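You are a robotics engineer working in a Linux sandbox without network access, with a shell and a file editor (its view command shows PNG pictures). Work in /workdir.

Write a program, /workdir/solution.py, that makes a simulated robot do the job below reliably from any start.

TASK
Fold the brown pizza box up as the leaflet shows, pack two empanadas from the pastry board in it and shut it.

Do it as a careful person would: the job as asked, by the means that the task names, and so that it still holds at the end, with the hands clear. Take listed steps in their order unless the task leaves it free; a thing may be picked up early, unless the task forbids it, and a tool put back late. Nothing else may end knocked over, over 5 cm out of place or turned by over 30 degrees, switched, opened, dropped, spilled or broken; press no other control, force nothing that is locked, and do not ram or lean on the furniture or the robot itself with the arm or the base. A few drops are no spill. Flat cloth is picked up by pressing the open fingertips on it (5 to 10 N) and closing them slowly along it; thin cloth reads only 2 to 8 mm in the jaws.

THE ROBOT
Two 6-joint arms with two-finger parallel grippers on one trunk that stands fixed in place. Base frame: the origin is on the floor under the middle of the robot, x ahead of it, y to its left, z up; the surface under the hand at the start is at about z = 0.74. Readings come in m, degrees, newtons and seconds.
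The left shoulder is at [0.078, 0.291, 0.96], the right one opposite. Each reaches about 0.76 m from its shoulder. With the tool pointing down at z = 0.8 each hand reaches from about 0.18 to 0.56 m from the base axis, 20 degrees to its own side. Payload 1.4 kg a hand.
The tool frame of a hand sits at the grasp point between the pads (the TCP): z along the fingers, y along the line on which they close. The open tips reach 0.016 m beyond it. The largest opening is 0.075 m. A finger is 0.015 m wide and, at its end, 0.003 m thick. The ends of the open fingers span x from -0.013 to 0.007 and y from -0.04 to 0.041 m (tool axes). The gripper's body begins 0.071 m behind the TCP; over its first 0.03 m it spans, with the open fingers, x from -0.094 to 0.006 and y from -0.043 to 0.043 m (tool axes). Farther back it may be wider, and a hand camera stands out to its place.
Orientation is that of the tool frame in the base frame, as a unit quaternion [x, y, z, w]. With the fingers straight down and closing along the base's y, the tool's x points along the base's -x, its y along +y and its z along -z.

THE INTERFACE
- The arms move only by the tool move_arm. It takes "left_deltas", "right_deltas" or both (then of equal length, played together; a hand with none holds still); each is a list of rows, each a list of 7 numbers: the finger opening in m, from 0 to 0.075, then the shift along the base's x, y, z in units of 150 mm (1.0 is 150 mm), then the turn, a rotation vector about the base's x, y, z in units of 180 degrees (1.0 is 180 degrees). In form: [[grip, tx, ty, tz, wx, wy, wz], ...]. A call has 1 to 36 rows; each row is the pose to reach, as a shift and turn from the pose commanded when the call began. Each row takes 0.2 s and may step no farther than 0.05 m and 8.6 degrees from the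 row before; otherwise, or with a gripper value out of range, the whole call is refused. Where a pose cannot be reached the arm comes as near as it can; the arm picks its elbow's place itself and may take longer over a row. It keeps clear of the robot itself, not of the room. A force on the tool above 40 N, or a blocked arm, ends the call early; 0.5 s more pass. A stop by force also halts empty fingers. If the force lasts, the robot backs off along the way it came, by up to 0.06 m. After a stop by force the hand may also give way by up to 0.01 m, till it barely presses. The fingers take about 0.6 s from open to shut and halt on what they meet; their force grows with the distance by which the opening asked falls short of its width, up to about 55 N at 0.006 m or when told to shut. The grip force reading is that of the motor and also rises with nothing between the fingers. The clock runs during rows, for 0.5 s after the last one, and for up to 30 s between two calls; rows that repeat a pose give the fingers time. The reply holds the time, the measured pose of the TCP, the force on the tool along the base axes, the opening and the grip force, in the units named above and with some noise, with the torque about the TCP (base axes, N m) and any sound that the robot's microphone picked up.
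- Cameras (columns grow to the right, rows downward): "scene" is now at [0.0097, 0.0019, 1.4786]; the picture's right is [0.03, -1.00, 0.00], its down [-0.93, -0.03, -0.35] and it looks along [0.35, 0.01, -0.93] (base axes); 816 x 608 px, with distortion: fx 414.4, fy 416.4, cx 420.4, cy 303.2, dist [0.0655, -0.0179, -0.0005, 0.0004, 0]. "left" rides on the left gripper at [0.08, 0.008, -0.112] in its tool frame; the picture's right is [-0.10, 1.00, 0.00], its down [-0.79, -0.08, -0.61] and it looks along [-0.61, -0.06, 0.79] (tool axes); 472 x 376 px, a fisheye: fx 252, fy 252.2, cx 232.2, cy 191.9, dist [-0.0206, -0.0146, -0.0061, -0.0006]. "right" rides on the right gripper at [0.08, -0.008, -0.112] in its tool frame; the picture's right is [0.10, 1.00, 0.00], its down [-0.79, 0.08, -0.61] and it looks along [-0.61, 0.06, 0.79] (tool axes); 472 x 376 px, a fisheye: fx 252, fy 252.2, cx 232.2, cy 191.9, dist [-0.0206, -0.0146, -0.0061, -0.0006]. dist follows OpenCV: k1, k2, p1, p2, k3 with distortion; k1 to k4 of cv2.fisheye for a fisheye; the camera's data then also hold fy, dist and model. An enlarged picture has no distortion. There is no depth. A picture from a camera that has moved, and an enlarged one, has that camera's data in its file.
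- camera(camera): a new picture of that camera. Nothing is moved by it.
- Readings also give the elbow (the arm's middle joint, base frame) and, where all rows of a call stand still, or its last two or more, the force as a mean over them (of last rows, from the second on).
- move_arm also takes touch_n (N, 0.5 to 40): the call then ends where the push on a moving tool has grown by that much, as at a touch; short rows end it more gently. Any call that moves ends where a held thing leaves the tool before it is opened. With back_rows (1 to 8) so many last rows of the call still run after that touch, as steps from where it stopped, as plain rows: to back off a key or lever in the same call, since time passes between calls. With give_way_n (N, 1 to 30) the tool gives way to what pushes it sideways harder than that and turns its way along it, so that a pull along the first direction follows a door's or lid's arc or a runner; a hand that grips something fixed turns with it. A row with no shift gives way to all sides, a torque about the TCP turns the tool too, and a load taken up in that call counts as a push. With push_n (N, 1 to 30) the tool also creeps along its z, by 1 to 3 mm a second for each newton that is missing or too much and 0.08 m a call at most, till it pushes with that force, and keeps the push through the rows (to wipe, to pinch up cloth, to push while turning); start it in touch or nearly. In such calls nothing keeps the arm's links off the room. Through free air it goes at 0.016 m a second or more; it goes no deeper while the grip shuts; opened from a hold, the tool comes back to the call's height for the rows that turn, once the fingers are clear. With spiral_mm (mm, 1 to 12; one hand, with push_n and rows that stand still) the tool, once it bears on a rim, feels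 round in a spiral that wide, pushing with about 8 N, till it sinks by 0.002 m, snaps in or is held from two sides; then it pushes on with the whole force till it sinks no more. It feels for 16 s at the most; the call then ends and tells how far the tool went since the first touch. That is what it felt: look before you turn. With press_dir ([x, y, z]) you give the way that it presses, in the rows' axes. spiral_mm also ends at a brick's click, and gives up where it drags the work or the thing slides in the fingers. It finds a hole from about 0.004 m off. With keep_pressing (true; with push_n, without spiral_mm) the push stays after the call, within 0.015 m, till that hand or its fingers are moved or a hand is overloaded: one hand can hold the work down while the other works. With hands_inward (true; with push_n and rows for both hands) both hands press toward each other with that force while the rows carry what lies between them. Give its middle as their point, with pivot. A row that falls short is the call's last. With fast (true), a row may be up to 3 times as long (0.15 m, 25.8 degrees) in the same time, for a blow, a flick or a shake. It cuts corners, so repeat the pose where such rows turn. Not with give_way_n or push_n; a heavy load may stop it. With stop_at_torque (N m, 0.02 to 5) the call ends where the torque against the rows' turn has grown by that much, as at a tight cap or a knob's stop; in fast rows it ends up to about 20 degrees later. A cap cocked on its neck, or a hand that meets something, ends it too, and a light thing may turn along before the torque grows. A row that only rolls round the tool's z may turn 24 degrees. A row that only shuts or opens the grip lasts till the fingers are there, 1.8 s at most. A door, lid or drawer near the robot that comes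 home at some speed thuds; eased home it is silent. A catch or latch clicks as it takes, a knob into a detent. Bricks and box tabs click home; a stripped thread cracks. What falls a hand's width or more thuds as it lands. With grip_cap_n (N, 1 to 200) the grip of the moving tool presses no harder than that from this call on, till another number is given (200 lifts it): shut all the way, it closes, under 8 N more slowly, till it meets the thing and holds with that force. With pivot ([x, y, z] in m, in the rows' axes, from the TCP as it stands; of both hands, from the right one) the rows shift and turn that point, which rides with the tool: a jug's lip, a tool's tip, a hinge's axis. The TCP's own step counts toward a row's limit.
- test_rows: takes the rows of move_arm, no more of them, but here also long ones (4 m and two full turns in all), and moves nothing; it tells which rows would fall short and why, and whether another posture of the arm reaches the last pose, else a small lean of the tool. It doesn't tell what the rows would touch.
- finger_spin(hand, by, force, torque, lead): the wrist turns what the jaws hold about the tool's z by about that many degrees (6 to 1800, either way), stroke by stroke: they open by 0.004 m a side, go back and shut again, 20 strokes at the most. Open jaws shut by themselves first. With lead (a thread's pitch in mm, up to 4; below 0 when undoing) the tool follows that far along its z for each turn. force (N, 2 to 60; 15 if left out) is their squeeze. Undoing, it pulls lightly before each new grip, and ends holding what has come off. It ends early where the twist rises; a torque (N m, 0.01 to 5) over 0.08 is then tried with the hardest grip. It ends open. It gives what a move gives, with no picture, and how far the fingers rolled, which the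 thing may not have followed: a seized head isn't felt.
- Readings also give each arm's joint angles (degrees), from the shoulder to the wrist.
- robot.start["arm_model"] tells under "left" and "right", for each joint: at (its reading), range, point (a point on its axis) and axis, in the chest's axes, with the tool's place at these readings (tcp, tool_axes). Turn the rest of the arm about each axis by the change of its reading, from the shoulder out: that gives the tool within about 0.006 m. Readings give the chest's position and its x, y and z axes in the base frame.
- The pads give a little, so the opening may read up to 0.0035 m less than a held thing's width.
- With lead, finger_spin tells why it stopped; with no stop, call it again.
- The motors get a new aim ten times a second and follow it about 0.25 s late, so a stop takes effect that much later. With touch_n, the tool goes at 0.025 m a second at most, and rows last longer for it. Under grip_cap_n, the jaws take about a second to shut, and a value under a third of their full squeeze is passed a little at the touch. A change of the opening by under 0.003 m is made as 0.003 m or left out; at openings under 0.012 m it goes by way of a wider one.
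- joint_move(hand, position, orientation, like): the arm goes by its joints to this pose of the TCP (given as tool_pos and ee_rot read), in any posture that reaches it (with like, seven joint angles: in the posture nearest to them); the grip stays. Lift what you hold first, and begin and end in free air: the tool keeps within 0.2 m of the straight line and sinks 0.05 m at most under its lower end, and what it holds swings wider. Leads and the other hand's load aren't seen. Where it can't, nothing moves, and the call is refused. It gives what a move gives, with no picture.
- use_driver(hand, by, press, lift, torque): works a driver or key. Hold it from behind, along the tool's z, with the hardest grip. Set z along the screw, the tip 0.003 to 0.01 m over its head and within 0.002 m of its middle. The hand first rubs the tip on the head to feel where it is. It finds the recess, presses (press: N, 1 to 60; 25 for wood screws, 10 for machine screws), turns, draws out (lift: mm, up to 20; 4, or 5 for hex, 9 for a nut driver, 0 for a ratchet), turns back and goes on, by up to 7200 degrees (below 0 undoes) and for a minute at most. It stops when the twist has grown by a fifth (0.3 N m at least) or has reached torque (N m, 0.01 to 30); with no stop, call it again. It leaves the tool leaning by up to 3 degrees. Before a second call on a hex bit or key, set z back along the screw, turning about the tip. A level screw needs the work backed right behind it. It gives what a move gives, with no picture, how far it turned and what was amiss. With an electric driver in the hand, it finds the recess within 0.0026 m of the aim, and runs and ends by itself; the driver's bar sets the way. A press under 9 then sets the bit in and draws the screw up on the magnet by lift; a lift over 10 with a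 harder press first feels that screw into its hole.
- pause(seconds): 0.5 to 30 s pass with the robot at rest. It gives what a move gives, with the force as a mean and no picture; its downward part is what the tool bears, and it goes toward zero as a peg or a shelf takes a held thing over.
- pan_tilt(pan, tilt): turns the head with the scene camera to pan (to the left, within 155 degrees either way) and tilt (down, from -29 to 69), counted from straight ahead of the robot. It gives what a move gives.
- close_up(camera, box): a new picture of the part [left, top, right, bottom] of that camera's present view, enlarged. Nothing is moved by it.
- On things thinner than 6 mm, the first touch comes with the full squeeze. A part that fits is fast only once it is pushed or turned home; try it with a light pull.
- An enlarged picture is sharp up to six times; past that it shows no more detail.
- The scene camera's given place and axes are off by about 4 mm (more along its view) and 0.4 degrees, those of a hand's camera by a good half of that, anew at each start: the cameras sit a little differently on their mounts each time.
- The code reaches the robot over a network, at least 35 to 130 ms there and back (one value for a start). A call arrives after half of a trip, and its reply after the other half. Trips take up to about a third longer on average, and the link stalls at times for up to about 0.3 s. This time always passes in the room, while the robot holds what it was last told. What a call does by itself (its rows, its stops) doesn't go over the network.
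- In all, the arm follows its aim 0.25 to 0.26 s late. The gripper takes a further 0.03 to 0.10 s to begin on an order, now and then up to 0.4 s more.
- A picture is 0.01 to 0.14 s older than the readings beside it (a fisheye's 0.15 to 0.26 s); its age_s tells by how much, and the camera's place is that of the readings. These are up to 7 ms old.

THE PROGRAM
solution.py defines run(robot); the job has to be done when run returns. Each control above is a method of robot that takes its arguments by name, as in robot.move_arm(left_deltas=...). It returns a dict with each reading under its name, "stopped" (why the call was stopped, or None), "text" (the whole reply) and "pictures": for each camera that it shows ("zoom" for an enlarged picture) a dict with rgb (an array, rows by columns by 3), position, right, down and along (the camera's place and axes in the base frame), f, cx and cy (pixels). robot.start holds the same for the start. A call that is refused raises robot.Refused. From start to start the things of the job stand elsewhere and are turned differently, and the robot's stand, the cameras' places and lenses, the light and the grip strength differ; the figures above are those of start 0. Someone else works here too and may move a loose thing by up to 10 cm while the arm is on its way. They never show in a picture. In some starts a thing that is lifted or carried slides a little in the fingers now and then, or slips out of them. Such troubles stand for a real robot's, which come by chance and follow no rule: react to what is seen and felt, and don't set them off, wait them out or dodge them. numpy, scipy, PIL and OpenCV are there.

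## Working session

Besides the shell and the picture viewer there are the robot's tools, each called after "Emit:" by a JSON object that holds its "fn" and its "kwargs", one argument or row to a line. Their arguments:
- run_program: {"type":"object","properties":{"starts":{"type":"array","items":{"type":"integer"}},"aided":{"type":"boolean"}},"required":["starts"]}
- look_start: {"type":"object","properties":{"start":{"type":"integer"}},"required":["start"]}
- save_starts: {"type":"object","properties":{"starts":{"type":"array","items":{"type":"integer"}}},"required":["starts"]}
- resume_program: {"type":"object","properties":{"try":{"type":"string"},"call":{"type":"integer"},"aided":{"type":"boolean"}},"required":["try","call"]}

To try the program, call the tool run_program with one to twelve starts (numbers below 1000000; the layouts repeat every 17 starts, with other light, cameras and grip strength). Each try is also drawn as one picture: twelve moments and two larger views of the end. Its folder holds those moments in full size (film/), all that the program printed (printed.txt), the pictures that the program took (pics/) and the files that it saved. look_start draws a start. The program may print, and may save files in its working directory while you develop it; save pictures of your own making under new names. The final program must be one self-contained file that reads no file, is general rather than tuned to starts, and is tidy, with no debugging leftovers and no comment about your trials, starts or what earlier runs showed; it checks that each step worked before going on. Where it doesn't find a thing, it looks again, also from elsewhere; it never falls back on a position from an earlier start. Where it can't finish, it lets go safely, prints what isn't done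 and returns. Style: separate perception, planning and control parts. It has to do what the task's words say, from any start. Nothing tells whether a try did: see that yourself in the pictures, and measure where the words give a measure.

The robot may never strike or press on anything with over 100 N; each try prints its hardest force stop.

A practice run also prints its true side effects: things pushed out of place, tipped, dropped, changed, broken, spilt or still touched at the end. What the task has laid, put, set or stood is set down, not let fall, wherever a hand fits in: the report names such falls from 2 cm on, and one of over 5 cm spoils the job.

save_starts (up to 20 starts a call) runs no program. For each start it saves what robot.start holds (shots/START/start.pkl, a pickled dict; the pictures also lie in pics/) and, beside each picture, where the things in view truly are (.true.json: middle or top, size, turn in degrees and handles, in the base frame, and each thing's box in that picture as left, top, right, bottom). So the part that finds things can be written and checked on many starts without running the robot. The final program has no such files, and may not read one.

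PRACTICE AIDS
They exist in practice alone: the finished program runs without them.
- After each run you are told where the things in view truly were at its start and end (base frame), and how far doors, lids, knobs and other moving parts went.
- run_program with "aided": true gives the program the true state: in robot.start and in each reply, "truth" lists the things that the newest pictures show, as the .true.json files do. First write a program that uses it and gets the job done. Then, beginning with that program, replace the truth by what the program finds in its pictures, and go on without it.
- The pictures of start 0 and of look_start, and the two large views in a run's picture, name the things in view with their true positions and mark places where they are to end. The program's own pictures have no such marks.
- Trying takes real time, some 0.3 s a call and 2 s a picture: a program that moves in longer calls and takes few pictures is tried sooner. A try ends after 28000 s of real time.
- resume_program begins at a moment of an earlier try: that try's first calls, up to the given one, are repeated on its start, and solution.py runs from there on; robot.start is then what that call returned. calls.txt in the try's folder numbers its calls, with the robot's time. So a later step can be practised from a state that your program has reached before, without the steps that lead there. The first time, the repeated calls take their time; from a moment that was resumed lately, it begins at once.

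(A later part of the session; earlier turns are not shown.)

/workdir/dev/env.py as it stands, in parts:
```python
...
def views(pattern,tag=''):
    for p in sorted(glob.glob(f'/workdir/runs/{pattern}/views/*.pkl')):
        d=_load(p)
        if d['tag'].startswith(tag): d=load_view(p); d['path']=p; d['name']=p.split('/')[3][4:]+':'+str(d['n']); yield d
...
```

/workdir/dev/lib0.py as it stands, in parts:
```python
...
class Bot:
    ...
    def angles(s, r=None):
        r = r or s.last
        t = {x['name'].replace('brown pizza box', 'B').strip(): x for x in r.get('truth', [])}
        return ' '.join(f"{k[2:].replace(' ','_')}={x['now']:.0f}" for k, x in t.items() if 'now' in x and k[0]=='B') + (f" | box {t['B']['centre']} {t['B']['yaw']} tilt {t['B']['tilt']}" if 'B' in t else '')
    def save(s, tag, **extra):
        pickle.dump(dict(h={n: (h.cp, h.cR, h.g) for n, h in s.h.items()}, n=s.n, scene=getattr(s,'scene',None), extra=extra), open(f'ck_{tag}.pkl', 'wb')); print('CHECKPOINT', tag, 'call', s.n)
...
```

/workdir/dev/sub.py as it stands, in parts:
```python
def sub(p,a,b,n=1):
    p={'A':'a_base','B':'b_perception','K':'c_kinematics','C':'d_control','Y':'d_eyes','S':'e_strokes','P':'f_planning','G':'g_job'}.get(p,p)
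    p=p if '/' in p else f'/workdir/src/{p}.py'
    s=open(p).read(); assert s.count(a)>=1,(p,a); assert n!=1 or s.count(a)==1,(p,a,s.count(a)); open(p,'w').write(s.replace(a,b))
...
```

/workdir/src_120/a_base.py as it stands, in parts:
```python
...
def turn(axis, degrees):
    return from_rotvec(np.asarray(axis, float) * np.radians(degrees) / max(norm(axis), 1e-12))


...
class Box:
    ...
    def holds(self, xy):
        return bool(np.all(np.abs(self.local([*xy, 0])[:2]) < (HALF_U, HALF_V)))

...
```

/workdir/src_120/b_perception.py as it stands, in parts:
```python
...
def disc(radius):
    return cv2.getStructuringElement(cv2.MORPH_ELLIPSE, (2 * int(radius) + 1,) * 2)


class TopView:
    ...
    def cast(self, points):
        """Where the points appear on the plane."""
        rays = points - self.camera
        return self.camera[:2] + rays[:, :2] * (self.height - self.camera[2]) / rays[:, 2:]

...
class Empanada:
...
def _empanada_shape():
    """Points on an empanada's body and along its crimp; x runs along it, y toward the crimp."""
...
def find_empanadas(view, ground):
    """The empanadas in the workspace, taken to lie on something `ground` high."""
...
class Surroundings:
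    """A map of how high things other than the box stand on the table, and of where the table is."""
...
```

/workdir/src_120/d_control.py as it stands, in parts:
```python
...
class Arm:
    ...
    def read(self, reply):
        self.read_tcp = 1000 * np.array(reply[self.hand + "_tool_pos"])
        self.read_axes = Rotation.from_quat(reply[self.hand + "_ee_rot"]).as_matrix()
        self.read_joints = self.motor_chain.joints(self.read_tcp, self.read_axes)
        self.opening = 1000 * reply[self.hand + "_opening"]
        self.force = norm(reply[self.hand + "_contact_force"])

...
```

```bash
cd /workdir && python3 -c "
from PIL import Image
d='runs/121_start160/pics/'
ims=[Image.open(d+n).convert('RGB') for n in ('860_right.png','894_right.png','942_right.png','890_zoom.png')]
W=Image.new('RGB',(1416,376+600))
for i in range(3): W.paste(ims[i],(472*i,0))
z=ims[3]; z.thumbnail((800,600)); W.paste(z,(0,376))
f=Image.open('runs/121_start160/film/09_1128s.png').convert('RGB'); f.thumbnail((616,600)); W.paste(f,(800,376))
W.save('pics/s.png')
"; sed -n 1,136p src/d_eyes.py
```

```text
class Outcome(NamedTuple):
    """A state that the box may be in."""

    angles: dict        # the creases that have changed, as they are likely to be
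    ranges: dict        # the creases to measure, with their least and most angle
    credit: float = 0   # how much better another state has to match to be believed


class Eyes:
    """Takes pictures with the robot masked out, through cameras that have been put right."""

    SHELF = np.array([(x, y, 900.0) for x in (-100, 160) for y in np.linspace(-430, 430, 9)])
    LOAD = np.array([(x, y, z - 0.4 * x) for x in (-55, 60) for y in (-28, 28) for z in (-14, 20)])

    def __init__(self, bot):
        self.bot = bot
        self.last_whole = None
        self.forget()

    def forget(self):
        self.head_motion, self.table_edges, self.card_tan, self.drawings = (np.eye(3), np.zeros(3)), None, None, []

    def scene(self, middle=None, radius=None):
        """The whole view, or the part that shows `radius` to either side of `middle`."""
        if middle is None:
            view = self.last_whole = View(self.bot.call("camera", camera="scene")["pictures"]["scene"])
        else:
            whole = self.last_whole.moved(*self.head_motion)
            size = np.array(whole.hidden.shape[::-1])
            half = radius * whole.focal[0] / ((middle - whole.origin) @ whole.axes[2]) * size / size[0]
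            centre = np.clip(whole.project(middle), half, size - half)
            part = np.r_[centre - half, centre + half].astype(int).tolist()
            view = View(self.bot.call("close_up", camera="scene", box=part)["pictures"]["zoom"])
        view = view.moved(*self.head_motion)
        view.card_tan = self.card_tan
        view.hide([self.SHELF, *self.drawings] + [solid for arm in self.bot.arms.values() for solid in arm.shape.solids()], 3)
        return view

    def around(self, *boxes):
        rim = np.vstack([corners for box in boxes for corners in box.corners().values()])
        return self.scene((rim.min(0) + rim.max(0)) / 2, max(np.ptp(rim[:, 1]) / 2, np.ptp(rim[:, 0]) / 1.5) + 50)

    def hand(self, hand, loaded=False):
        picture, arm = self.bot.call("camera", camera=hand)["pictures"][hand], self.bot.arms[hand]
        view, pose = View(picture).moved(*arm.camera_motion()), arm.pose
        load = [self.LOAD @ pose.axes.T + pose.tcp] if loaded else []
        view.hide(arm.shape.solids()[:3] + self.bot.arms[other(hand)].shape.solids() + load, 7)
        return view

    def find_blank(self, table):
        """Finds the flat blank anywhere in view and the table's edges, and puts the scene camera right."""
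        self.forget()
        whole = self.scene()
        box = search_box(whole, Box((400, 100, table), 0), range(-180, 180, 5))
        box = fit_box([BoxMatch(whole, box)], box)
        view = self.around(box)
        note_view(self, "blank", view, box)
        match = BoxMatch(view, box)
        box = fit_box([match], box)
        *motion, agreeing = sight_blank(view, box, find_table_edges(whole, box)[0])
        note("blank", box.place, match.agreement(box), agreeing, np.degrees(to_rotvec(motion[0])) * 10)
        if min(match.agreement(box)) < 0.7 or agreeing < 120:
            return None
        self.head_motion, self.card_tan = motion, match.card_tan
        self.table_edges = find_table_edges(whole.moved(*motion), box)
        note("edges", self.table_edges)
        return box

    def box_from_above(self, box, outcomes):
        for _ in range(3):
            view = self.around(*(box.folded(outcome.angles) for outcome in outcomes))
            match = BoxMatch(view, box)
            note_view(self, "scene", view, box, outcomes[0].ranges, outcomes[-1].angles)
            fits = [(fit_box([match], box.folded(angles), ranges), credit) for angles, ranges, credit in outcomes]
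            fitted, _ = max(fits, key=lambda fit: match.score(fit[0]) + fit[1])
            if match.agreement(fitted)[0] > 0.85 and norm(fitted.origin - box.origin) < 25:
                return fitted
            note("lost", match.agreement(fitted), fitted.place - box.place)
            box = search_box(self.scene(), fitted, np.arange(-45, 46, 5) + box.yaw, within=170)
        raise Setback("the box is not seen")

    def box_from_hand(self, hand, box, watch, loaded):
        view = self.hand(hand, loaded)
        match = BoxMatch(view, box)
        note_view(self, hand, view, box, watch, {})
        fitted = fit_box([match], box, watch)
        if match.agreement(fitted)[0] < 0.85 or box.way_to(fitted) > 22:
            note("lost", match.agreement(fitted), fitted.place - box.place)
            raise Setback("the box is not where it was")
        return fitted

    def sight_hand(self, hand, box):
        """One sighting for `Arm.calibrate`, or none if too little of the blank's outline is found."""
        arm, view = self.bot.arms[hand], self.hand(hand)
        note_view(self, "sight " + hand, view, box)
        aimed = aim_at_blank(view, box, self.table_edges[0])
        *motion, agreeing = sight_blank(aimed, box, self.table_edges[0])
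        seen, (rotation, shift) = aimed.moved(*motion), arm.camera_motion()
        turned = seen.axes.T @ view.axes
        note("sighting", hand, agreeing, np.degrees(to_rotvec(turned)), seen.origin - view.origin)
        tcp = seen.origin + turned @ (rotation @ arm.read_tcp + shift - view.origin)
        return [(arm.joints - arm.offsets, tcp, turned @ rotation @ arm.read_axes)] if agreeing > 60 else []

    def table(self, box):
        """The empanadas, and the map of all that stands around the box."""
        self.drawings = []
        view = self.scene()
        note_view(self, "whole", view, box, {}, {})
        found = find_empanadas(view, box.origin[2] + BOARD_HEIGHT)
        surroundings = Surroundings(view, box, found, *self.table_edges)
        self.drawings = surroundings.drawings
        return self.empanadas(view, box, surroundings, found), surroundings

    def empanadas(self, view, box, surroundings, found=None):
        """The empanadas in a view, each at the height of what it lies on."""
        table = box.origin[2]
        found = found or find_empanadas(view, table + BOARD_HEIGHT)
        for empanada in found:
            if not surroundings.on_board(empanada.middle):
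                foot = table + CARD * box.holds(empanada.middle)
                empanada.middle += (empanada.middle - view.origin[:2]) * (empanada.foot - foot) / (view.origin[2] - foot)
                empanada.foot = foot
        note_food(found)
        return found

    def empanada_under(self, hand, empanada):
        view = self.hand(hand)
        note_view(self, "pick", view, None, empanada, {})
        match = EmpanadaMatch(view, empanada.foot, empanada.middle)
        found = match.best
        note_food([found])
        if not match.gold or norm(found.middle - empanada.middle) > 26 or abs(wrap(2 * (found.yaw - empanada.yaw))) > 56:
            raise Setback("the empanada is not where it was")
        return found
```

View /workdir/pics/s.png

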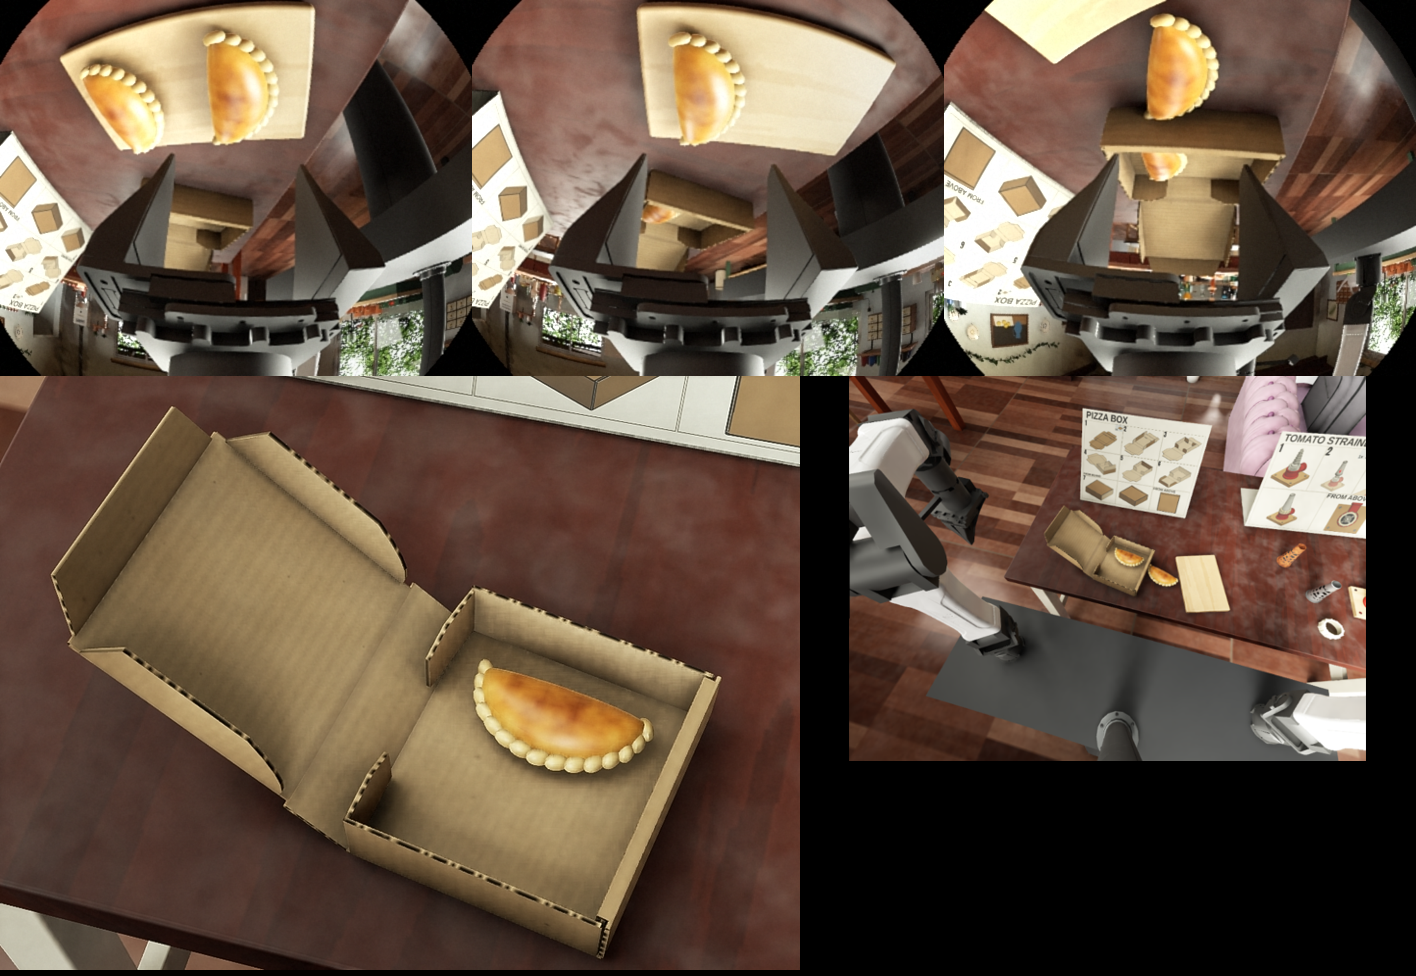

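```bash
cd /workdir && grep -n "^class \|^def " src/b_perception.py && sed -n '/^class Empanada/,$p' src/b_perception.py
```

```text
7:class View:
58:def sample(image, pixels, border=None):
64:def disc(radius):
68:class TopView:
93:def log_colours(rgb, blur=1.0):
97:def tan(rgb):
103:def card_votes(colour, card, seen):
111:def search_box(view, box, yaws, within=np.inf):
128:class BoxMatch:
175:def fit_box(matches, box, ranges=None):
215:def outline_samples(box, nearest, step):
231:def sight_blank(view, box, nearest):
270:def aim_at_blank(view, box, nearest):
290:class Empanada:
299:def _empanada_shape():
308:class EmpanadaMatch:
364:def find_empanadas(view, ground):
379:def find_table_edges(view, box):
399:class Surroundings:
class Empanada:
    middle: np.ndarray      # x, y
    yaw: float              # of its long axis, with the crimp to the left
    foot: float             # the height of what it lies on


EMPANADA_HEIGHT, BOARD_HEIGHT = 30, 14


def _empanada_shape():
    """Points on an empanada's body and along its crimp; x runs along it, y toward the crimp."""
    along, around = np.meshgrid(np.radians(np.linspace(-88, 88, 17)), np.radians(np.arange(0, 360, 20)))
    girth, arc = np.cos(along) ** 0.8, np.linspace(0, np.pi, 24)
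    body = np.dstack([46 * np.sin(along), 20.5 * girth * (1 + np.cos(around)) - 23,
                      10 + girth * np.sin(around) * np.where(around < np.pi, 20, 10)])
    return body.reshape(-1, 3), np.c_[49.5 * np.cos(arc), 42.5 * np.sin(arc) - 21, np.full(len(arc), 12)]


class EmpanadaMatch:
    """Finds the empanada near a place by the outline of its golden body and by its pale, beaded crimp.

    Places and directions on the table are complex numbers here.
    """

    BODY, CRIMP = _empanada_shape()

    def __init__(self, view, ground, near):
        self.ground, self.top = ground, TopView(view, ground + EMPANADA_HEIGHT / 2, near - 110, near + 110, cell=1.5)
        _, green, blue = log_colours(self.top.rgb, 0.7)
        light, colour = ((cv2.Sobel(a, -1, 1, 0) + 1j * cv2.Sobel(a, -1, 0, 1)) / 8 * self.top.seen
                         for a in (green, cv2.GaussianBlur(green - blue, (0, 0), 0.7)))
        self.edges = 3 * colour ** 2 / (abs(colour) ** 2 + 0.015 ** 2) + 1.2 * light ** 2 / (abs(light) ** 2 + 0.03 ** 2)
        squares = light ** 2 + colour ** 2
        total, *one_way = (cv2.GaussianBlur(a, (0, 0), 2)
                           for a in (abs(light) ** 2 + abs(colour) ** 2, squares.real, squares.imag))
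        self.beads = (np.log(np.sqrt(np.maximum(total - np.hypot(*one_way), 0)) + 0.01)
                      + 2.2 * np.maximum(green, np.percentile(green, 75) - 0.5))
        _, yaw, *middle = max(self._best_near(near, yaw, 28, 3.5) for yaw in range(0, 360, 8))
        _, yaw, *middle = max(self._best_near(middle, yaw + more, 4, 1) for more in range(-6, 7, 2))
        self.best = Empanada(np.array(middle), yaw, ground)
        self.gold = self._gold()

    def _sample(self, image, places):
        return sample(np.float32(image), (np.dstack([places.real, places.imag]) - self.top.low) / self.top.cell)

    def _lines(self, middle, yaw):
        """The body's outline with its outward directions, and the crimp, as the camera would see them."""
        body, crimp = (self.top.cast(points @ turn(Z, yaw).T + (*middle, self.ground)) for points in (self.BODY, self.CRIMP))
        hull = cv2.convexHull(np.float32(body))[:, 0] @ (1, 1j)
        way = np.r_[0, np.cumsum(abs(np.roll(hull, -1) - hull))]
        outline = np.interp(np.arange(48) * way[-1] / 48, way, np.r_[hull, hull[0]])
        along = np.roll(outline, -1) - np.roll(outline, 1)
        return outline, -1j * along / abs(along), crimp @ (1, 1j)

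    def _edge_along(self, outline, outward):
        edges = self._sample(self.edges.real, outline) - 1j * self._sample(self.edges.imag, outline)
        return (edges * outward ** 2).real.mean(1)

    def _best_near(self, middle, yaw, reach, step):
        outline, outward, crimp = self._lines(middle, yaw)
        shifts = np.array(list(itertools.product(np.arange(-reach, reach + 1, step), repeat=2)))
        moves = shifts @ [[1], [1j]]
        scores = self._edge_along(outline + moves, outward) + self._sample(self.beads, crimp + moves).mean(1)
        return scores.max(), yaw, *(middle + shifts[scores.argmax()])

    def _gold(self):
        """How golden the body is; 0 unless its outline is clear and it stands out from what lies around it."""
        outline, outward, _ = self._lines(self.best.middle, self.best.yaw)
        inside, outside = (self._sample(tan(self.top.rgb), outline + np.outer(ways, outward))
                           for ways in ((-4, -9, -14), (13,)))
        gold = np.percentile(inside, 75)
        return gold * (self._edge_along(outline, outward)[0] > 1.2 and gold > max(0.28, np.median(outside) + 0.19))


def find_empanadas(view, ground):
    """The empanadas in the workspace, taken to lie on something `ground` high."""
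    top = TopView(view, ground + EMPANADA_HEIGHT / 2, *WORKSPACE, cell=3)
    golden = np.float32(np.maximum(tan(top.rgb), 0) * top.seen)
    spots, found = cv2.GaussianBlur(golden, (0, 0), 3) - 0.5 * cv2.blur(golden, (35, 35)), []
    for _ in range(6):
        spot = top.xy[np.unravel_index(spots.argmax(), spots.shape)]
        match = EmpanadaMatch(view, ground, spot)
        if match.gold and all(norm(match.best.middle - known.best.middle) > 40 for known in found):
            found.append(match)
        along, across, _ = np.moveaxis((top.xy - match.best.middle) @ turn(Z, match.best.yaw)[:2], -1, 0)
        spots[(np.hypot(along / 65, across / 35) < 1) | (np.linalg.norm(top.xy - spot, axis=2) < 25)] = -1
    return [match.best for match in found if match.gold > max(known.gold for known in found) - 0.2]


def find_table_edges(view, box):
    """The least x and the greatest y at which the table is known to be there."""
    def lines(axis, low, high):
        top = TopView(view, box.origin[2], low, high, cell=2)
        red, green, _ = log_colours(top.rgb, 0.8)
        masked = ~top.seen | (cv2.dilate(top.shadow(box), disc(5)) > 0) | (green > np.log(150))
        green, redness, masked, places = (a.T if axis else a for a in (green, red - green, masked, top.xy[..., axis]))
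        steps = np.abs(green[:, 4:] - green[:, :-4]) + 2 * np.abs(redness[:, 4:] - redness[:, :-4])
        steps, masked = cv2.dilate(steps, np.ones((1, 3))), cv2.dilate(masked.astype(np.uint8), np.ones((1, 7))) > 0
        return [(place, np.percentile(step[~mask], 35))
                for place, step, mask in zip(places[0, 2:], steps.T, masked.T[2:]) if (~mask).sum() > 40]

    rim = np.vstack(list(box.corners().values()))
    low, high = rim.min(0), rim.max(0)
    near = lines(0, (100, -300), (max(box.origin[0] - 50, 300), 400))
    nearest = max([x - 4 for x, step in near if step > 0.6], default=min(near[0][0] if near else np.inf, low[0] + 20))
    left = lines(1, (nearest + 30, high[1] - 20), (nearest + 350, max(high[1] + 50, 680)))
    return nearest, min([y for y, step in left if step > 0.23], default=left[-1][0] if left else high[1])


class Surroundings:
    """A map of how high things other than the box stand on the table, and of where the table is."""

    CELL = 4
    LEAN = 4.0      # a standing leaflet rises at most so many mm for each mm behind its foot

    def __init__(self, view, box, empanadas, nearest, leftmost):
        self.table, self.nearest, self.leftmost = box.origin[2], nearest, leftmost
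        top = TopView(view, self.table, *WORKSPACE, self.CELL)
        self.low, self.size = top.low, np.array(top.seen.shape)
        (red, green, _), card = log_colours(top.rgb), top.shadow(box)
        on_card = (card > 0) & top.seen
        bare = (cv2.dilate(card, disc(10)) > cv2.dilate(card, disc(3))) & top.seen & (top.xy[..., 0] > nearest)
        bare &= green <= np.median(green[bare & (green <= np.median(green[on_card]))]) + 0.5
        light, redness = ((np.median(a[bare]) + np.median(a[on_card])) / 2 for a in (green, red - green))
        by_food = np.any([np.linalg.norm(top.xy - e.middle, axis=2) < 95 for e in empanadas], axis=0)
        pale = (green > light - 0.2 * by_food) & (red - green < np.minimum(
            redness, np.median((red - green)[on_card]) + 0.08) + 0.1 * by_food)
        standing_out = cv2.morphologyEx(np.where(top.seen, green, 9).astype(np.float32), cv2.MORPH_TOPHAT, disc(14)) > 0.6
        things = ((pale | standing_out) & top.seen & (cv2.dilate(card, disc(2)) == 0)
                  & (top.xy[..., 0] > nearest + 8) & (top.xy[..., 1] < leftmost))
        things = cv2.morphologyEx(things.astype(np.uint8), cv2.MORPH_OPEN, disc(1))
        count, labels = cv2.connectedComponents(things)
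        empty = (cv2.dilate(things | card, disc(2)) == 0) & top.seen & (top.xy[..., 0] > nearest)
        self.heights, (self.food, self.board) = np.zeros(labels.shape, np.float32), np.zeros((2, *labels.shape), bool)
        self.drawings = []      # the outlines of what looks like card on the leaflet
        like_card = (card_votes(tan(top.rgb), view.card_tan, top.seen) > 0) & (cv2.dilate(card, disc(3)) == 0)
        for label in range(1, count):
            blob = (labels == label).astype(np.uint8)
            area, hull = blob.sum() * self.CELL ** 2, blob.copy()
            cv2.fillConvexPoly(hull, cv2.convexHull(cv2.findNonZero(blob)), 1)
            food = any(hull[self.cells(e.middle[None])] for e in empanadas)
            around = green[(cv2.dilate(blob, disc(14)) > 0) & empty]
            if around.size and not food and np.percentile(green[blob > 0], 75) < np.median(around) + 0.45:
                continue        # only glare, or a mottle in the table's finish
            if area > 40000 or (blob[:, -1].sum() > 20 and not food):
                behind_foot = np.cumsum(np.maximum.accumulate(blob, 1), 1) * self.CELL
                self.heights = np.maximum(self.heights, np.minimum(behind_foot * self.LEAN, 285), dtype=np.float32)
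                drawn = cv2.morphologyEx(hull & like_card, cv2.MORPH_OPEN, disc(2))
                self.drawings += [np.insert(self.low + self.CELL * outline[:, 0], 2, self.table, 1)
                                  for outline in cv2.findContours(drawn, cv2.RETR_EXTERNAL, cv2.CHAIN_APPROX_SIMPLE)[0]]
            elif area > 12000 or food:
                self.food |= hull > 0
                self.board |= (hull > 0) & (area > 12000)
            elif area > 400:
                self.heights = np.maximum(self.heights, blob * np.float32(110))
        self._padded = {}

    def padded(self, margin, at_food):
        if (margin, at_food) not in self._padded:
            heights = np.maximum(self.heights, self.food * np.float32(0 if at_food else BOARD_HEIGHT + EMPANADA_HEIGHT))
            self._padded[margin, at_food] = cv2.dilate(heights, disc(np.ceil(margin / self.CELL)))
        return self._padded[margin, at_food]

    def cells(self, points):
        index = np.round((points[:, :2] - self.low) / self.CELL).astype(int)[:, ::-1]
        return tuple(np.clip(index, 0, self.size - 1).T)

    def clear_of(self, points, margin, at_food=False):
        heights = self.padded(margin, at_food)[self.cells(points)]
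        return not np.any((heights > 0) & (points[:, 2] - self.table < heights + margin / 2))

    def on_board(self, place):
        return self.board[self.cells(place[None])][0]

    def on_table(self, points, margin):
        """Whether those of the points that lie at the table's height have the table under them."""
        low = points[points[:, 2] < self.table + 4]
        return bool(np.all((low[:, 0] > self.nearest + margin) & (low[:, 1] < self.leftmost - margin)))
```

```bash
cd /workdir && sed -n 343,565p src/g_job.py
```

```text
class Job:
    TABLE = 740.0
    GAZES = ((15, 62), (40, 55), (-20, 55), (10, 45))       # pan and tilt
    VIEWS = ((90, (-60, 90, 72), (0, 0)), (90, (110, 40, 72), (0, 10)), (130, (20, -60, 72), (0, 25)),
             (180, (-30, -90, 72), (-10, 0)), (170, (0, 20, 90), (-25, 0)), (180, (-20, 150, 120), (5, 20)),
             (245, (60, 110, 72), (0, 0)))                  # the left hand's bearing, place and lean

    def __init__(self, robot):
        self.bot = Bot(robot)
        self.eyes, self.planner = Eyes(self.bot), Planner(self.bot.arms)
        self.box, self.empanadas = Box((400, 100, self.TABLE), 0), []
        self.sightings = {hand: ([], []) for hand in HANDS}
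        self.steps = make_steps()

    def prepare(self):
        self.persist("find the box", self.survey)
        for _ in range(4):
            if self.persist("move the box within reach", self.relocate):
                break
        for hand in HANDS:
            self.persist("calibrate an arm", lambda: self.calibrate(hand))

    def work(self):
        while self.steps:
            self.achieve(self.steps[0])
            self.steps.pop(0)

    def persist(self, what, action, tries=4):
        for _ in range(tries):
            try:
                return action()
            except Setback as setback:
                note("SETBACK", what, setback)
                self.recover(Step(), setback)
        raise GiveUp(f"could not {what}")

    def achieve(self, step):
        for _ in range(step.tries):
            if step.done(self):
                break
            note_step(self, step)
            before = step.progress(self.box)
            try:
                step.perform(self, *self.strokes_for(step))
                step.upset, step.carried = None, [*step.carried, type(step.chosen[0])]
                self.planner.wary = False
            except Setback as setback:
                note("SETBACK", step.what, setback)
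                step.upset, step.carried = setback, []
                self.recover(step, setback)
            if step.upset or (step.watch and step.progress(self.box) < before + 3):
                step.failed += [stroke.stance for stroke in step.chosen]
        if step.needed and not step.done(self):
            raise GiveUp(f"could not {step.what}")
        self.box = self.box.folded({name: angle for name, angle in step.result.items() if name not in step.watch})

    def strokes_for(self, step):
        for _ in range(3):
            step.chosen = step.choose(self) or ()
            if step.chosen:
                note("strokes", step.chosen)
                self.park(other(step.chosen[-1].hand), only=True)
                return step.chosen
            self.park()
            self.look(whole=True)
            self.relocate()
        raise Setback("the hands cannot reach")

    # Seeing

    def survey(self):
        self.park()
        for pan, tilt in self.GAZES:
            self.bot.call("pan_tilt", pan=pan, tilt=tilt)
            box = self.eyes.find_blank(self.TABLE)
            if box:
                self.box = box
                return self.look(whole=True)
        raise Setback("the blank is not seen")

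    def look(self, outcomes=(Outcome({}, {}),), whole=False):
        self.box = self.eyes.box_from_above(self.box, outcomes)
        note_look(self, "look", self.box, outcomes[0].ranges)
        if whole:
            self.empanadas, self.planner.surroundings = self.eyes.table(self.box)

    def glance(self, hand, watch=None, loaded=False):
        box = self.eyes.box_from_hand(hand, self.box, watch, loaded)
        note_look(self, "glance " + hand, box, watch)
        return box

    def peer(self, hand, bearing, place, lean):
        """Holds the hand's camera about so over the box, if it can; for the right hand all is mirrored."""
        way, (u, v, z), swings = 1 if hand == "left" else -1, place, np.array([0, -15, 15])
        cameras = [180 + way * (bearing + more - 180) for more in (0, 20, -20)]
        views = [Peer(hand, self.box, camera, leans, cost + i / 2, place=(u + more, way * v, z))
                 for i, more in enumerate((0, -50, 50))
                 for camera, leans, cost in stances(cameras, lean[0] + swings, way * (lean[1] - swings))]
        chosen = self.planner.choose([(views,)], spare=1)
        with suppress(NoWay):
            if chosen:
                self.travel(hand, chosen[0].hover())
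                self.bot.settle(hand, 1)
                return True
        return False

    def search_empanadas(self):
        """Looks over the table with each hand's camera for what the head's camera does not show."""
        for hand, y in (("right", -200), ("right", -20), ("left", 150)):
            if len(self.empanadas) < 2:
                self.park(other(hand), only=True)
                self.travel(hand, Aim(np.array([400, y, 1010.0]), DOWN))
                self.empanadas += [e for e in self.eyes.empanadas(self.eyes.hand(hand), self.box, self.planner.surroundings)
                                   if all(norm(e.middle - known.middle) > 40 for known in self.empanadas)]

    def calibrate(self, hand):
        """Finds where the hand really is from its camera's views of the flat blank, and from a touch."""
        arm, (sightings, touches) = self.bot.arms[hand], self.sightings[hand]
        way = 1 if hand == "left" else -1
        fresh = [sighting for view in self.VIEWS if self.peer(hand, *view) for sighting in self.eyes.sight_hand(hand, self.box)]
        self.park(hand)
        before = self.box
        self.look()
        if norm(self.box.place - before.place) > 3:
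            raise Setback("the blank has moved")
        sightings += fresh
        if len(sightings) < 4 or not arm.calibrate(sightings, touches):
            raise Setback("too few views of the blank agree")
        for spots in ([(-60, 60 * way), (0, 60 * way)], [(90, 0), (50, 20 * way)]):
            chosen = self.planner.choose([(holders(hand, self.box, spots, 6),)])
            if chosen:
                self.bring(chosen[0])
                chosen[0].run(self.bot)
                touches.append((arm.joints - arm.offsets, self.TABLE + CARD - 0.3))
                arm.calibrate(sightings, touches)
                self.lift(hand, Step.headroom)
        self.park(hand)

    # Moving

    def travel(self, hand, aim, box=None):
        self.bot.play({hand: self.planner.route(hand, aim, box or self.box)}, NO_CAP)

    def bring(self, stroke, box=None):
        """Takes the hand to the stroke's start, and sets the stroke by that box or by what the hand's camera sees."""
        self.travel(stroke.hand, stroke.hover())
        self.bot.pin_down(stroke.hand)
        stroke.box = box or self.glance(stroke.hand)

    def lift(self, hand, height):
        """Lets go, takes the load off the hand and raises it straight up, as far as it can go of that way."""
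        arm = self.bot.arms[hand]
        aim, up = arm.aim, arm.headroom(self.TABLE + height - arm.shape.hand[:, 2].min())
        opening = np.clip(arm.opening + 10, 36, WIDEST) if aim.opening == SHUT else aim.opening
        if up > 12 or aim.wrench.any() or aim.opening == SHUT:
            outward = Y if hand == "left" else -Y
            for aside in (0 * Y, 30 * outward, 30 * X, 70 * outward, 50 * (outward - X)):
                with suppress(NoWay):
                    self.bot.move({hand: [Aim(aim.tcp + aside / 5, aim.axes, opening, rows=3),
                                          Aim(aim.tcp + aside + up * Z, aim.axes, opening)]}, speed=120)
                    return
            raise NoWay(f"the {hand} hand cannot rise")

    def park(self, first="left", only=False, height=Step.headroom, box=None):
        hands = (first,) if only else (first, other(first))
        for hand in hands:
            place = np.array(self.planner.PARK[hand], float)
            if norm(self.bot.arms[hand].aim.tcp - place) > 40:
                self.lift(hand, height)
                self.bot.pin_down(hand)
                self.travel(hand, Aim(place, DOWN), box)
        for hand in hands:
            self.bot.pin_down(hand)

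    def relocate(self):
        """Moves the box to where the coming steps can be done; False if it ends well off that place."""
        needs, angles = [], {}
        for step in self.steps:
            needs += [(step.teams, {**angles, **stage}) for stage in (step.stages if needs else ({}, *step.stages[1:]))]
            angles = {**angles, **step.result}
        strokes = self.planner.relocation(self.box, needs)
        if not strokes:
            raise Setback("no place for the box")
        start, goal = self.box, strokes[0].way[-1]
        if len(strokes) == 1:
            self.bring(strokes[0])
        else:
            for drag in strokes:
                self.travel(drag.hand, drag.hover())
            self.look()
            if start.way_to(self.box) > 20:
                raise Setback("the box has moved")
        strokes[0].run(self.bot, *strokes[1:])
        self.box, self.planner.wary = goal, False
        self.park()
        self.look(whole=True)
        return self.box.way_to(goal) < 20

    def recover(self, step, setback):
        """Gets the hands clear, and looks what has become of things."""
        self.planner.wary = isinstance(setback, NoWay)
        working = step.chosen[0].hand if step.chosen else "left"
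        for height, first in itertools.product((step.headroom, Step.headroom), (working, other(working))):
            with suppress(Setback):
                self.park(first, height=height)
                return self.look(step.outcomes(self.box), whole=True) if self.eyes.table_edges else None
            note("SETBACK in recovery", _S.get("last"))
        raise GiveUp("could not get the hands clear and see the box again")

    def let_go(self):
        for hand in HANDS:
            with suppress(Setback):
                self.lift(hand, Step.headroom)


def run(robot):
    job = Job(robot)
    try:
        job.prepare()
        job.work()
    except GiveUp as reason:
        job.let_go()
        print(f"Gave up: {reason}. Not done: {'; '.join(step.what for step in job.steps)}.")
```

```bash
cd /workdir && sed -n 1,110p src/b_perception.py; cat dev/env.py | head -70; ls dev; ls runs/121_start160/views | tail -30
```

```text
# ---------------------------------------------------------------------------------------
# Perception
# ---------------------------------------------------------------------------------------

class View:
    """A picture with its camera. `hidden` marks the pixels that the robot itself covers."""

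    card_tan = None     # how tan the card looks to this camera, if that is known

    def __init__(self, picture):
        self.rgb = np.asarray(picture["rgb"])
        self.origin = 1000 * np.array(picture["position"], float)
        self.axes = Rotation.from_matrix([picture[k] for k in ("right", "down", "along")]).as_matrix()
        self.focal = np.array([picture["f"], picture.get("fy", picture["f"])], float)
        self.centre = np.array([picture["cx"], picture["cy"]], float)
        self.fisheye = picture.get("model") == "fisheye"
        self.dist = picture.get("dist")
        self.hidden = np.zeros(self.rgb.shape[:2], np.uint8)

    def moved(self, rotation, shift):
        """The same picture with the camera's pose put through a rigid motion."""
        view = copy.copy(self)
        view.origin, view.axes = rotation @ self.origin + shift, self.axes @ rotation.T
        return view

    def project(self, points):
        seen = (np.asarray(points) - self.origin) @ self.axes.T
        xy, depth, k = seen[..., :2], seen[..., 2:], self.dist
        if self.fisheye:
            r = np.linalg.norm(xy, axis=-1, keepdims=True) + 1e-9
            t = np.minimum(np.arctan2(r, depth), 1.35)
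            xy = xy / r * t * (1 + k[0] * t ** 2 + k[1] * t ** 4 + k[2] * t ** 6 + k[3] * t ** 8)
        else:
            xy = xy / np.maximum(depth, 20)
            if k is not None:
                xy = np.clip(xy, -1.3, 1.3)
                x, y, r2 = xy[..., 0], xy[..., 1], (xy ** 2).sum(-1)
                grow = 1 + k[0] * r2 + k[1] * r2 ** 2 + k[4] * r2 ** 3
                xy = np.stack([x * grow + 2 * k[2] * x * y + k[3] * (r2 + 2 * x * x),
                               y * grow + 2 * k[3] * x * y + k[2] * (r2 + 2 * y * y)], -1)
        return self.centre + self.focal * xy

    def hide(self, solids, margin):
        """Marks what the convex hulls of these point sets cover, grown by `margin` pixels."""
        for solid in solids:
            solid = solid[(solid - self.origin) @ self.axes[2] > 20]
            if len(solid) > 2:
                hull = cv2.convexHull(np.clip(self.project(solid), -8000, 8000).astype(np.int32))
                cv2.fillConvexPoly(self.hidden, hull, 1)
                cv2.polylines(self.hidden, [hull], True, 1, 2 * margin + 1)
        if self.fisheye:
            rows, columns = np.indices(self.hidden.shape)
            self.hidden[np.hypot(columns - self.centre[0], rows - self.centre[1]) > 0.95 * self.focal[0]] = 1


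def sample(image, pixels, border=None):
    mode = cv2.BORDER_REPLICATE if border is None else cv2.BORDER_CONSTANT
    return cv2.remap(image, pixels.astype(np.float32), None, cv2.INTER_LINEAR, borderMode=mode,
                     borderValue=border or 0)


def disc(radius):
    return cv2.getStructuringElement(cv2.MORPH_ELLIPSE, (2 * int(radius) + 1,) * 2)


class TopView:
    """A view cast onto a level plane: columns run along x and rows along y, `cell` mm apart."""

    def __init__(self, view, height, low, high, cell):
        self.camera, self.height, self.low, self.cell = view.origin, height, np.array(low, float), cell
        x, y = np.meshgrid(*(np.arange(a, b, cell) for a, b in zip(low, high)))
        self.xy = np.stack([x, y], -1)
        pixels = view.project(np.dstack([x, y, np.full_like(x, height, float)]))
        self.rgb = sample(view.rgb, pixels)
        self.seen = sample(view.hidden.astype(np.float32), pixels, border=1) < 0.01

    def cast(self, points):
        """Where the points appear on the plane."""
        rays = points - self.camera
        return self.camera[:2] + rays[:, :2] * (self.height - self.camera[2]) / rays[:, 2:]

    def shadow(self, box):
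        """The cells that the box covers as seen from the camera."""
        mask = np.zeros(self.seen.shape, np.uint8)
        for corners in box.corners().values():
            cells = (self.cast(corners) - self.low) / self.cell
            cv2.fillConvexPoly(mask, np.round(cells * 8).astype(np.int32), 1, shift=3)
        return mask


def log_colours(rgb, blur=1.0):
    return np.log(cv2.GaussianBlur(rgb.astype(np.float32), (0, 0), blur) + 5).transpose(2, 0, 1)


def tan(rgb):
    """Highest for brown card, lower for grey and white things, lowest for red ones."""
    red, green, blue = log_colours(rgb)
    return (green - blue) - 0.6 * (red - green)


def card_votes(colour, card, seen):
    """+1 where a pixel is about as tan as the card, -1 where it is not, 0 where nothing is seen."""
    return np.float32(np.clip((colour - card + 0.14) / 0.07, -1, 1) * seen)


WORKSPACE = (100, -650), (900, 700)


import sys,os,pickle,json,time,numpy as np
sys.path.insert(0,'/workdir/dev'); import build
os.makedirs('/tmp/env',exist_ok=True); os.chdir('/tmp/env')
exec(compile(build.dev(dict(views=False)),'solution.py','exec'))
def start_of(st): return pickle.load(open(f'/workdir/shots/{st}/start.pkl','rb'))
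class Free:
    def clear_of(s,*a): return True
    def on_table(s,*a): return True
def all_needs():
    needs,angles=[],{}
    for step in make_steps():
        needs+=[(step.what[:26]+f' {i}',step.teams,{**angles,**stage}) for i,stage in enumerate(step.stages)]
        angles={**angles,**step.result}
    return needs
def why(P,stroke,spare):
    arm,keys=P.arms[stroke.hand],stroke.keys(); out=[]
    aims=[stroke.hover(),*keys] if type(stroke).hover is not Stroke.hover else keys
    for i,aim in enumerate(aims):
        q=arm.chain.joints(aim.tcp,aim.axes); qp=arm.pushing(q,aim.wrench)
        for tag,qq,m in (('q',q,4+2*spare),('qp',qp,2+2*spare)):
            room=np.degrees(np.minimum(qq-arm.chain.limits[:,0],arm.chain.limits[:,1]-qq))
            if room.min()<m: out.append(f'k{i}:{tag}j{room.argmin()}={room.min():.0f}')
        sh=Shape(arm.chain.linkage(q),aim.opening); sp=Shape(arm.chain.linkage(qp),aim.opening)
        if min(sh.trunk_gap,sp.trunk_gap)<8*spare: out.append(f'k{i}:shelf={min(sh.trunk_gap,sp.trunk_gap):.0f}')
        if not P.surroundings.clear_of(sh.hand,8+6*spare,stroke.at_food): out.append(f'k{i}:things')
        if not P.surroundings.on_table(sh.hand,5*spare): out.append(f'k{i}:offtable')
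        b=aim.box or stroke.box
        if b.distance(sh.above_tips,stroke.touches)<0.8:
            out.append(f'k{i}:card '+','.join(f'{n}={b.distance(sh.above_tips,[m for m in PANELS if m!=n]):.1f}' for n in PANELS if n not in stroke.touches and b.distance(sh.above_tips,[m for m in PANELS if m!=n])<0.8))
    return out
def explain(P,teams,spare,n=3):
    for team in teams:
        ok=[]
        for role in team:
            role=sorted(role,key=lambda s:s.cost); good=[s for s in role if P.shapes(s,spare)]; ok.append(good)
            print('    role',type(role[0]).__name__,role[0].hand,len(good),'of',len(role))
            if not good:
                for s in role[:n]: print('       ',s,why(P,s,spare))
        if len(ok)==2 and all(ok):
            res=[]
            for a in ok[0][:8]:
                for b in ok[1][:8]:
                    f,s=P.shapes(a,spare),P.shapes(b,spare)
                    g=[round(min(p.gap(q) for p,q in zip(x,y))) for x,y in itertools.zip_longest(f,s,fillvalue=s[-1])]; res.append((min(g),g,a,b))
            print('       best gap',max(res,key=lambda r:r[0]))
import glob
from PIL import Image, ImageDraw
def load_view(path):
    d=_load(path); v=d['view']; run=os.path.dirname(os.path.dirname(path))
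    calls=[int(l.split()[0]) for l in open(run+'/calls.txt') if 'camera' in l or 'close_up' in l]
    fs=sorted((f for f in glob.glob(f"{run}/pics/*.png") if '/000_' not in f),key=lambda f:int(os.path.basename(f).split('_')[0]))
    v.rgb=np.array(Image.open(fs[calls.index(d['n'])]).convert('RGB')) if v.rgb is None else cv2.imdecode(v.rgb,1)
    bits,shape=v.hidden; v.hidden=np.unpackbits(bits)[:shape[0]*shape[1]].reshape(shape); return d
def views(pattern,tag=''):
    for p in sorted(glob.glob(f'/workdir/runs/{pattern}/views/*.pkl')):
        d=_load(p)
        if d['tag'].startswith(tag): d=load_view(p); d['path']=p; d['name']=p.split('/')[3][4:]+':'+str(d['n']); yield d
def bright(rgb):
    a=rgb.astype(float); g=min(2.5,max(1,235/np.percentile(a,99))); return (255*np.clip(a*g/255,0,1)**0.85).astype('u1')
def overlay(view,box,colour=(0,255,0),img=None,k=1):
    if img is None:
        img=bright(view.rgb); img[view.hidden>0]=img[view.hidden>0]*0.7+(0,0,60); img=cv2.resize(img,None,fx=k,fy=k,interpolation=cv2.INTER_CUBIC)
    for c in box.corners().values():
        rim=np.vstack([np.linspace(a,b,5) for a,b in zip(c,np.roll(c,-1,0))])
        cv2.polylines(img,[np.round(((view.project(rim)+.5)*k-.5)*8).astype(np.int32)],True,colour,1,cv2.LINE_AA,shift=3)
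    return img
def sheet(imgs,cols,W,path='/workdir/pics/s.png'):
    H=int(W*imgs[0][1].shape[0]/imgs[0][1].shape[1]); S=Image.new('RGB',(W*cols,H*((len(imgs)+cols-1)//cols)))
    for i,(name,im) in enumerate(imgs):
        im=Image.fromarray(np.ascontiguousarray(im)); k=min(W/im.width,H/im.height); im=im.resize((int(im.width*k),int(im.height*k)),Image.LANCZOS)
an1.py
an2.py
an3.py
an4.py
an5.py
an6.py
an7.py
bounds.pkl
build.py
cal1.py
calib.pkl
clear.py
crop.py
do1.py
dry.py
dry2.py
e1.py
e10.py
e11.py
e12.py
e13.py
e14.py
e15.py
e16.py
e17.py
e18.py
e19.py
e2.py
e20.py
e21.py
e22.py
e23.py
e24.py
e25.py
e26.py
e27.py
e28.py
e29.py
e3.py
e30.py
e31.py
e32.py
e33.py
e34.py
e35.py
e36.py
e37.py
e38.py
e39.py
e4.py
e40.py
e41.py
e42.py
e43.py
e44.py
e45.py
e46.py
e47.py
e48.py
e49.py
e5.py
e50.py
e6.py
e7.py
e8.py
e9.py
env.py
fe.py
fit1.py
fit10.py
fit11.py
fit12.py
fit13.py
fit14.py
fit2.py
fit3.py
fit4.py
fit5.py
fit6.py
fit7.py
fit8.py
fit9.py
fl.py
fl2.py
fl3.py
flat.py
fw.py
geom.py
hooks.py
kin.py
lg.py
lib0.py
lib1.py
lt.py
map.py
mk.sh
newfood.py
newvis.py
p2.py
p3.py
p4.py
p5.py
plan.py
prim.py
prim_pinch.py
prim_two.py
probe1.py
probe2.py
probe3.py
probe4.py
reach1.py
rect.py
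sb.py
seq.py
sheet.py
st.py
sub.py
sw.py
t1.py
t10.py
t11.py
t2.py
t3.py
t4.py
t5.py
t6.py
t7.py
t8.py
t9.py
tk.py
top.py
v1.py
v2.py
v3.py
v4.py
vcache.py
vindex.pkl
w1.py
w2.py
w3.py
w4.py
w5.py
w6.py
w7.py
w8.py
w9.py
x1.py
x2.py
779.pkl
782.pkl
787.pkl
810.pkl
813.pkl
826.pkl
843.pkl
844.pkl
847.pkl
868.pkl
869.pkl
872.pkl
891.pkl
892.pkl
895.pkl
906.pkl
907.pkl
910.pkl
927.pkl
928.pkl
931.pkl
948.pkl
949.pkl
952.pkl
965.pkl
966.pkl
969.pkl
982.pkl
983.pkl
986.pkl
```

```bash
cd /workdir && cat > /tmp/p.py <<'EOF'
exec(open('/workdir/dev/sub.py').read())
sub('B','''    def shadow(self, box):
        """The cells that the box covers as seen from the camera."""
        mask = np.zeros(self.seen.shape, np.uint8)
        for corners in box.corners().values():
            cells = (self.cast(corners) - self.low) / self.cell
            cv2.fillConvexPoly(mask, np.round(cells * 8).astype(np.int32), 1, shift=3)
        return mask
''','''    def cover(self, solids):
        """The cells that the convex hulls of these point sets cover as seen from the camera."""
        mask = np.zeros(self.seen.shape, np.uint8)
        for solid in solids:
            cells = (self.cast(solid) - self.low) / self.cell
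            cv2.fillConvexPoly(mask, cv2.convexHull(np.round(cells * 8).astype(np.int32)), 1, shift=3)
        return mask

    def shadow(self, box):
        return self.cover(box.corners().values())
''')
sub('B','''class TopView:''','''def convex(mask):
    return cv2.fillConvexPoly(mask.copy(), cv2.convexHull(cv2.findNonZero(mask)), 1) if mask.any() else mask


class TopView:''')
sub('B','''    foot: float             # the height of what it lies on
''','''    foot: float             # the height of what it lies on

    def points(self, local):
        return local @ turn(Z, self.yaw).T + (*self.middle, self.foot)
''')
sub('B','''        body, crimp = (self.top.cast(points @ turn(Z, yaw).T + (*middle, self.ground)) for points in (self.BODY, self.CRIMP))
''','''        body, crimp = (self.top.cast(Empanada(middle, yaw, self.ground).points(part)) for part in (BODY, CRIMP))
''')
sub('B','''    BODY, CRIMP = _empanada_shape()

''','')
sub('B','''class EmpanadaMatch:''','''BODY, CRIMP = _empanada_shape()


class EmpanadaMatch:''')
sub('B','''            area, hull = blob.sum() * self.CELL ** 2, blob.copy()
            cv2.fillConvexPoly(hull, cv2.convexHull(cv2.findNonZero(blob)), 1)
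''','''            area, hull = blob.sum() * self.CELL ** 2, convex(blob)
''')
sub('B','''                self.board |= (hull > 0) & (area > 12000)
''','''                self.board |= (convex(cv2.morphologyEx(blob & ~crusts, cv2.MORPH_OPEN, disc(1))) > 0) & (area > 12000)
''')
sub('B','''        for label in range(1, count):
''','''        crusts = cv2.dilate(top.cover(e.points(np.r_[BODY, CRIMP]) for e in empanadas), disc(2))
        for label in range(1, count):
''')
EOF
python3 /tmp/p.py; grep -n "\bBODY\b\|\bCRIMP\b" src/*.py dev/hooks.py | cut -c1-160
cat > dev/e51.py <<'EOF'
exec(open('/workdir/dev/env.py').read())
import sys
imgs=[];n=0;bad=0
for pat in sys.argv[1:]:
  last={}
  for d in views(pat,'whole'):
    v,box=d['view'],d['box']
    if box.angles['front wall' if 'front wall' in box.angles else list(box.angles)[0]]<45 and d['n']>60: continue
    found=find_empanadas(v,754)
    S=Surroundings(v,box,found,200,700)
    dist=cv2.distanceTransform(S.board.astype('u1'),cv2.DIST_L2,3)*4-cv2.distanceTransform((~S.board).astype('u1'),cv2.DIST_L2,3)*4
    r=[int(np.clip(dist[S.cells(e.middle[None])][0],-999,999)) for e in found if not box.holds(e.middle)]
    last.setdefault(d['name'].split(':')[0],[]).append(f"{d['n']}:{r}")
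  for k,l in last.items(): print(k,' '.join(l))
EOF
grep -n "PANELS = " -A22 src/a_base.py | cut -c1-150
```

```text
src/b_perception.py:318:BODY, CRIMP = _empanada_shape()
src/b_perception.py:348:        body, crimp = (self.top.cast(Empanada(middle, yaw, self.ground).points(part)) for part in (BODY, CRIMP))
src/b_perception.py:437:        crusts = cv2.dilate(top.cover(e.points(np.r_[BODY, CRIMP]) for e in empanadas), disc(2))
133:PANELS = _panels()
134-
135-# One half of the flat blank's outer edge, in runs without a slit.
136-OUTLINE = (
137-    [(0, -167.6), (27.1, -167.6), (29.2, -170.6), (60.4, -170.6), (62.3, -167.6), (75.9, -167.6), (79, -119.7)],
138-    [(84.3, -120), (84.3, -129.2), (112.6, -129.2), (122.4, -109.5), (122.4, -73.6), (124.7, -73.6),
139-     (124.7, 73.6), (122.4, 73.6), (122.4, 103.4), (112.6, 123.2), (84.3, 123.2)],
140-    [(84.5, 127.3), (91.3, 131.3), (98.5, 139.3), (105.5, 149.8), (112, 164.2), (112, 241.5), (77.3, 254.8),
141-     (77.3, 262.5), (72.3, 262.5), (60.4, 296.3), (0, 296.3)],
142-)
143-
144-
145-class Box:
146-    """Where the box lies, and how far each crease is folded (0 flat, 90 square)."""
147-
148-    def __init__(self, origin, yaw, angles=None):
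149-        self.origin = np.array(origin, float)
150-        self.yaw = float(yaw)
151-        self.axes = turn(Z, yaw)
152-        self.angles = {**dict.fromkeys(PANELS, 0.0), **(angles or {})}
153-        self._frames = None
154-
155-    def placed(self, x, y, yaw):
```

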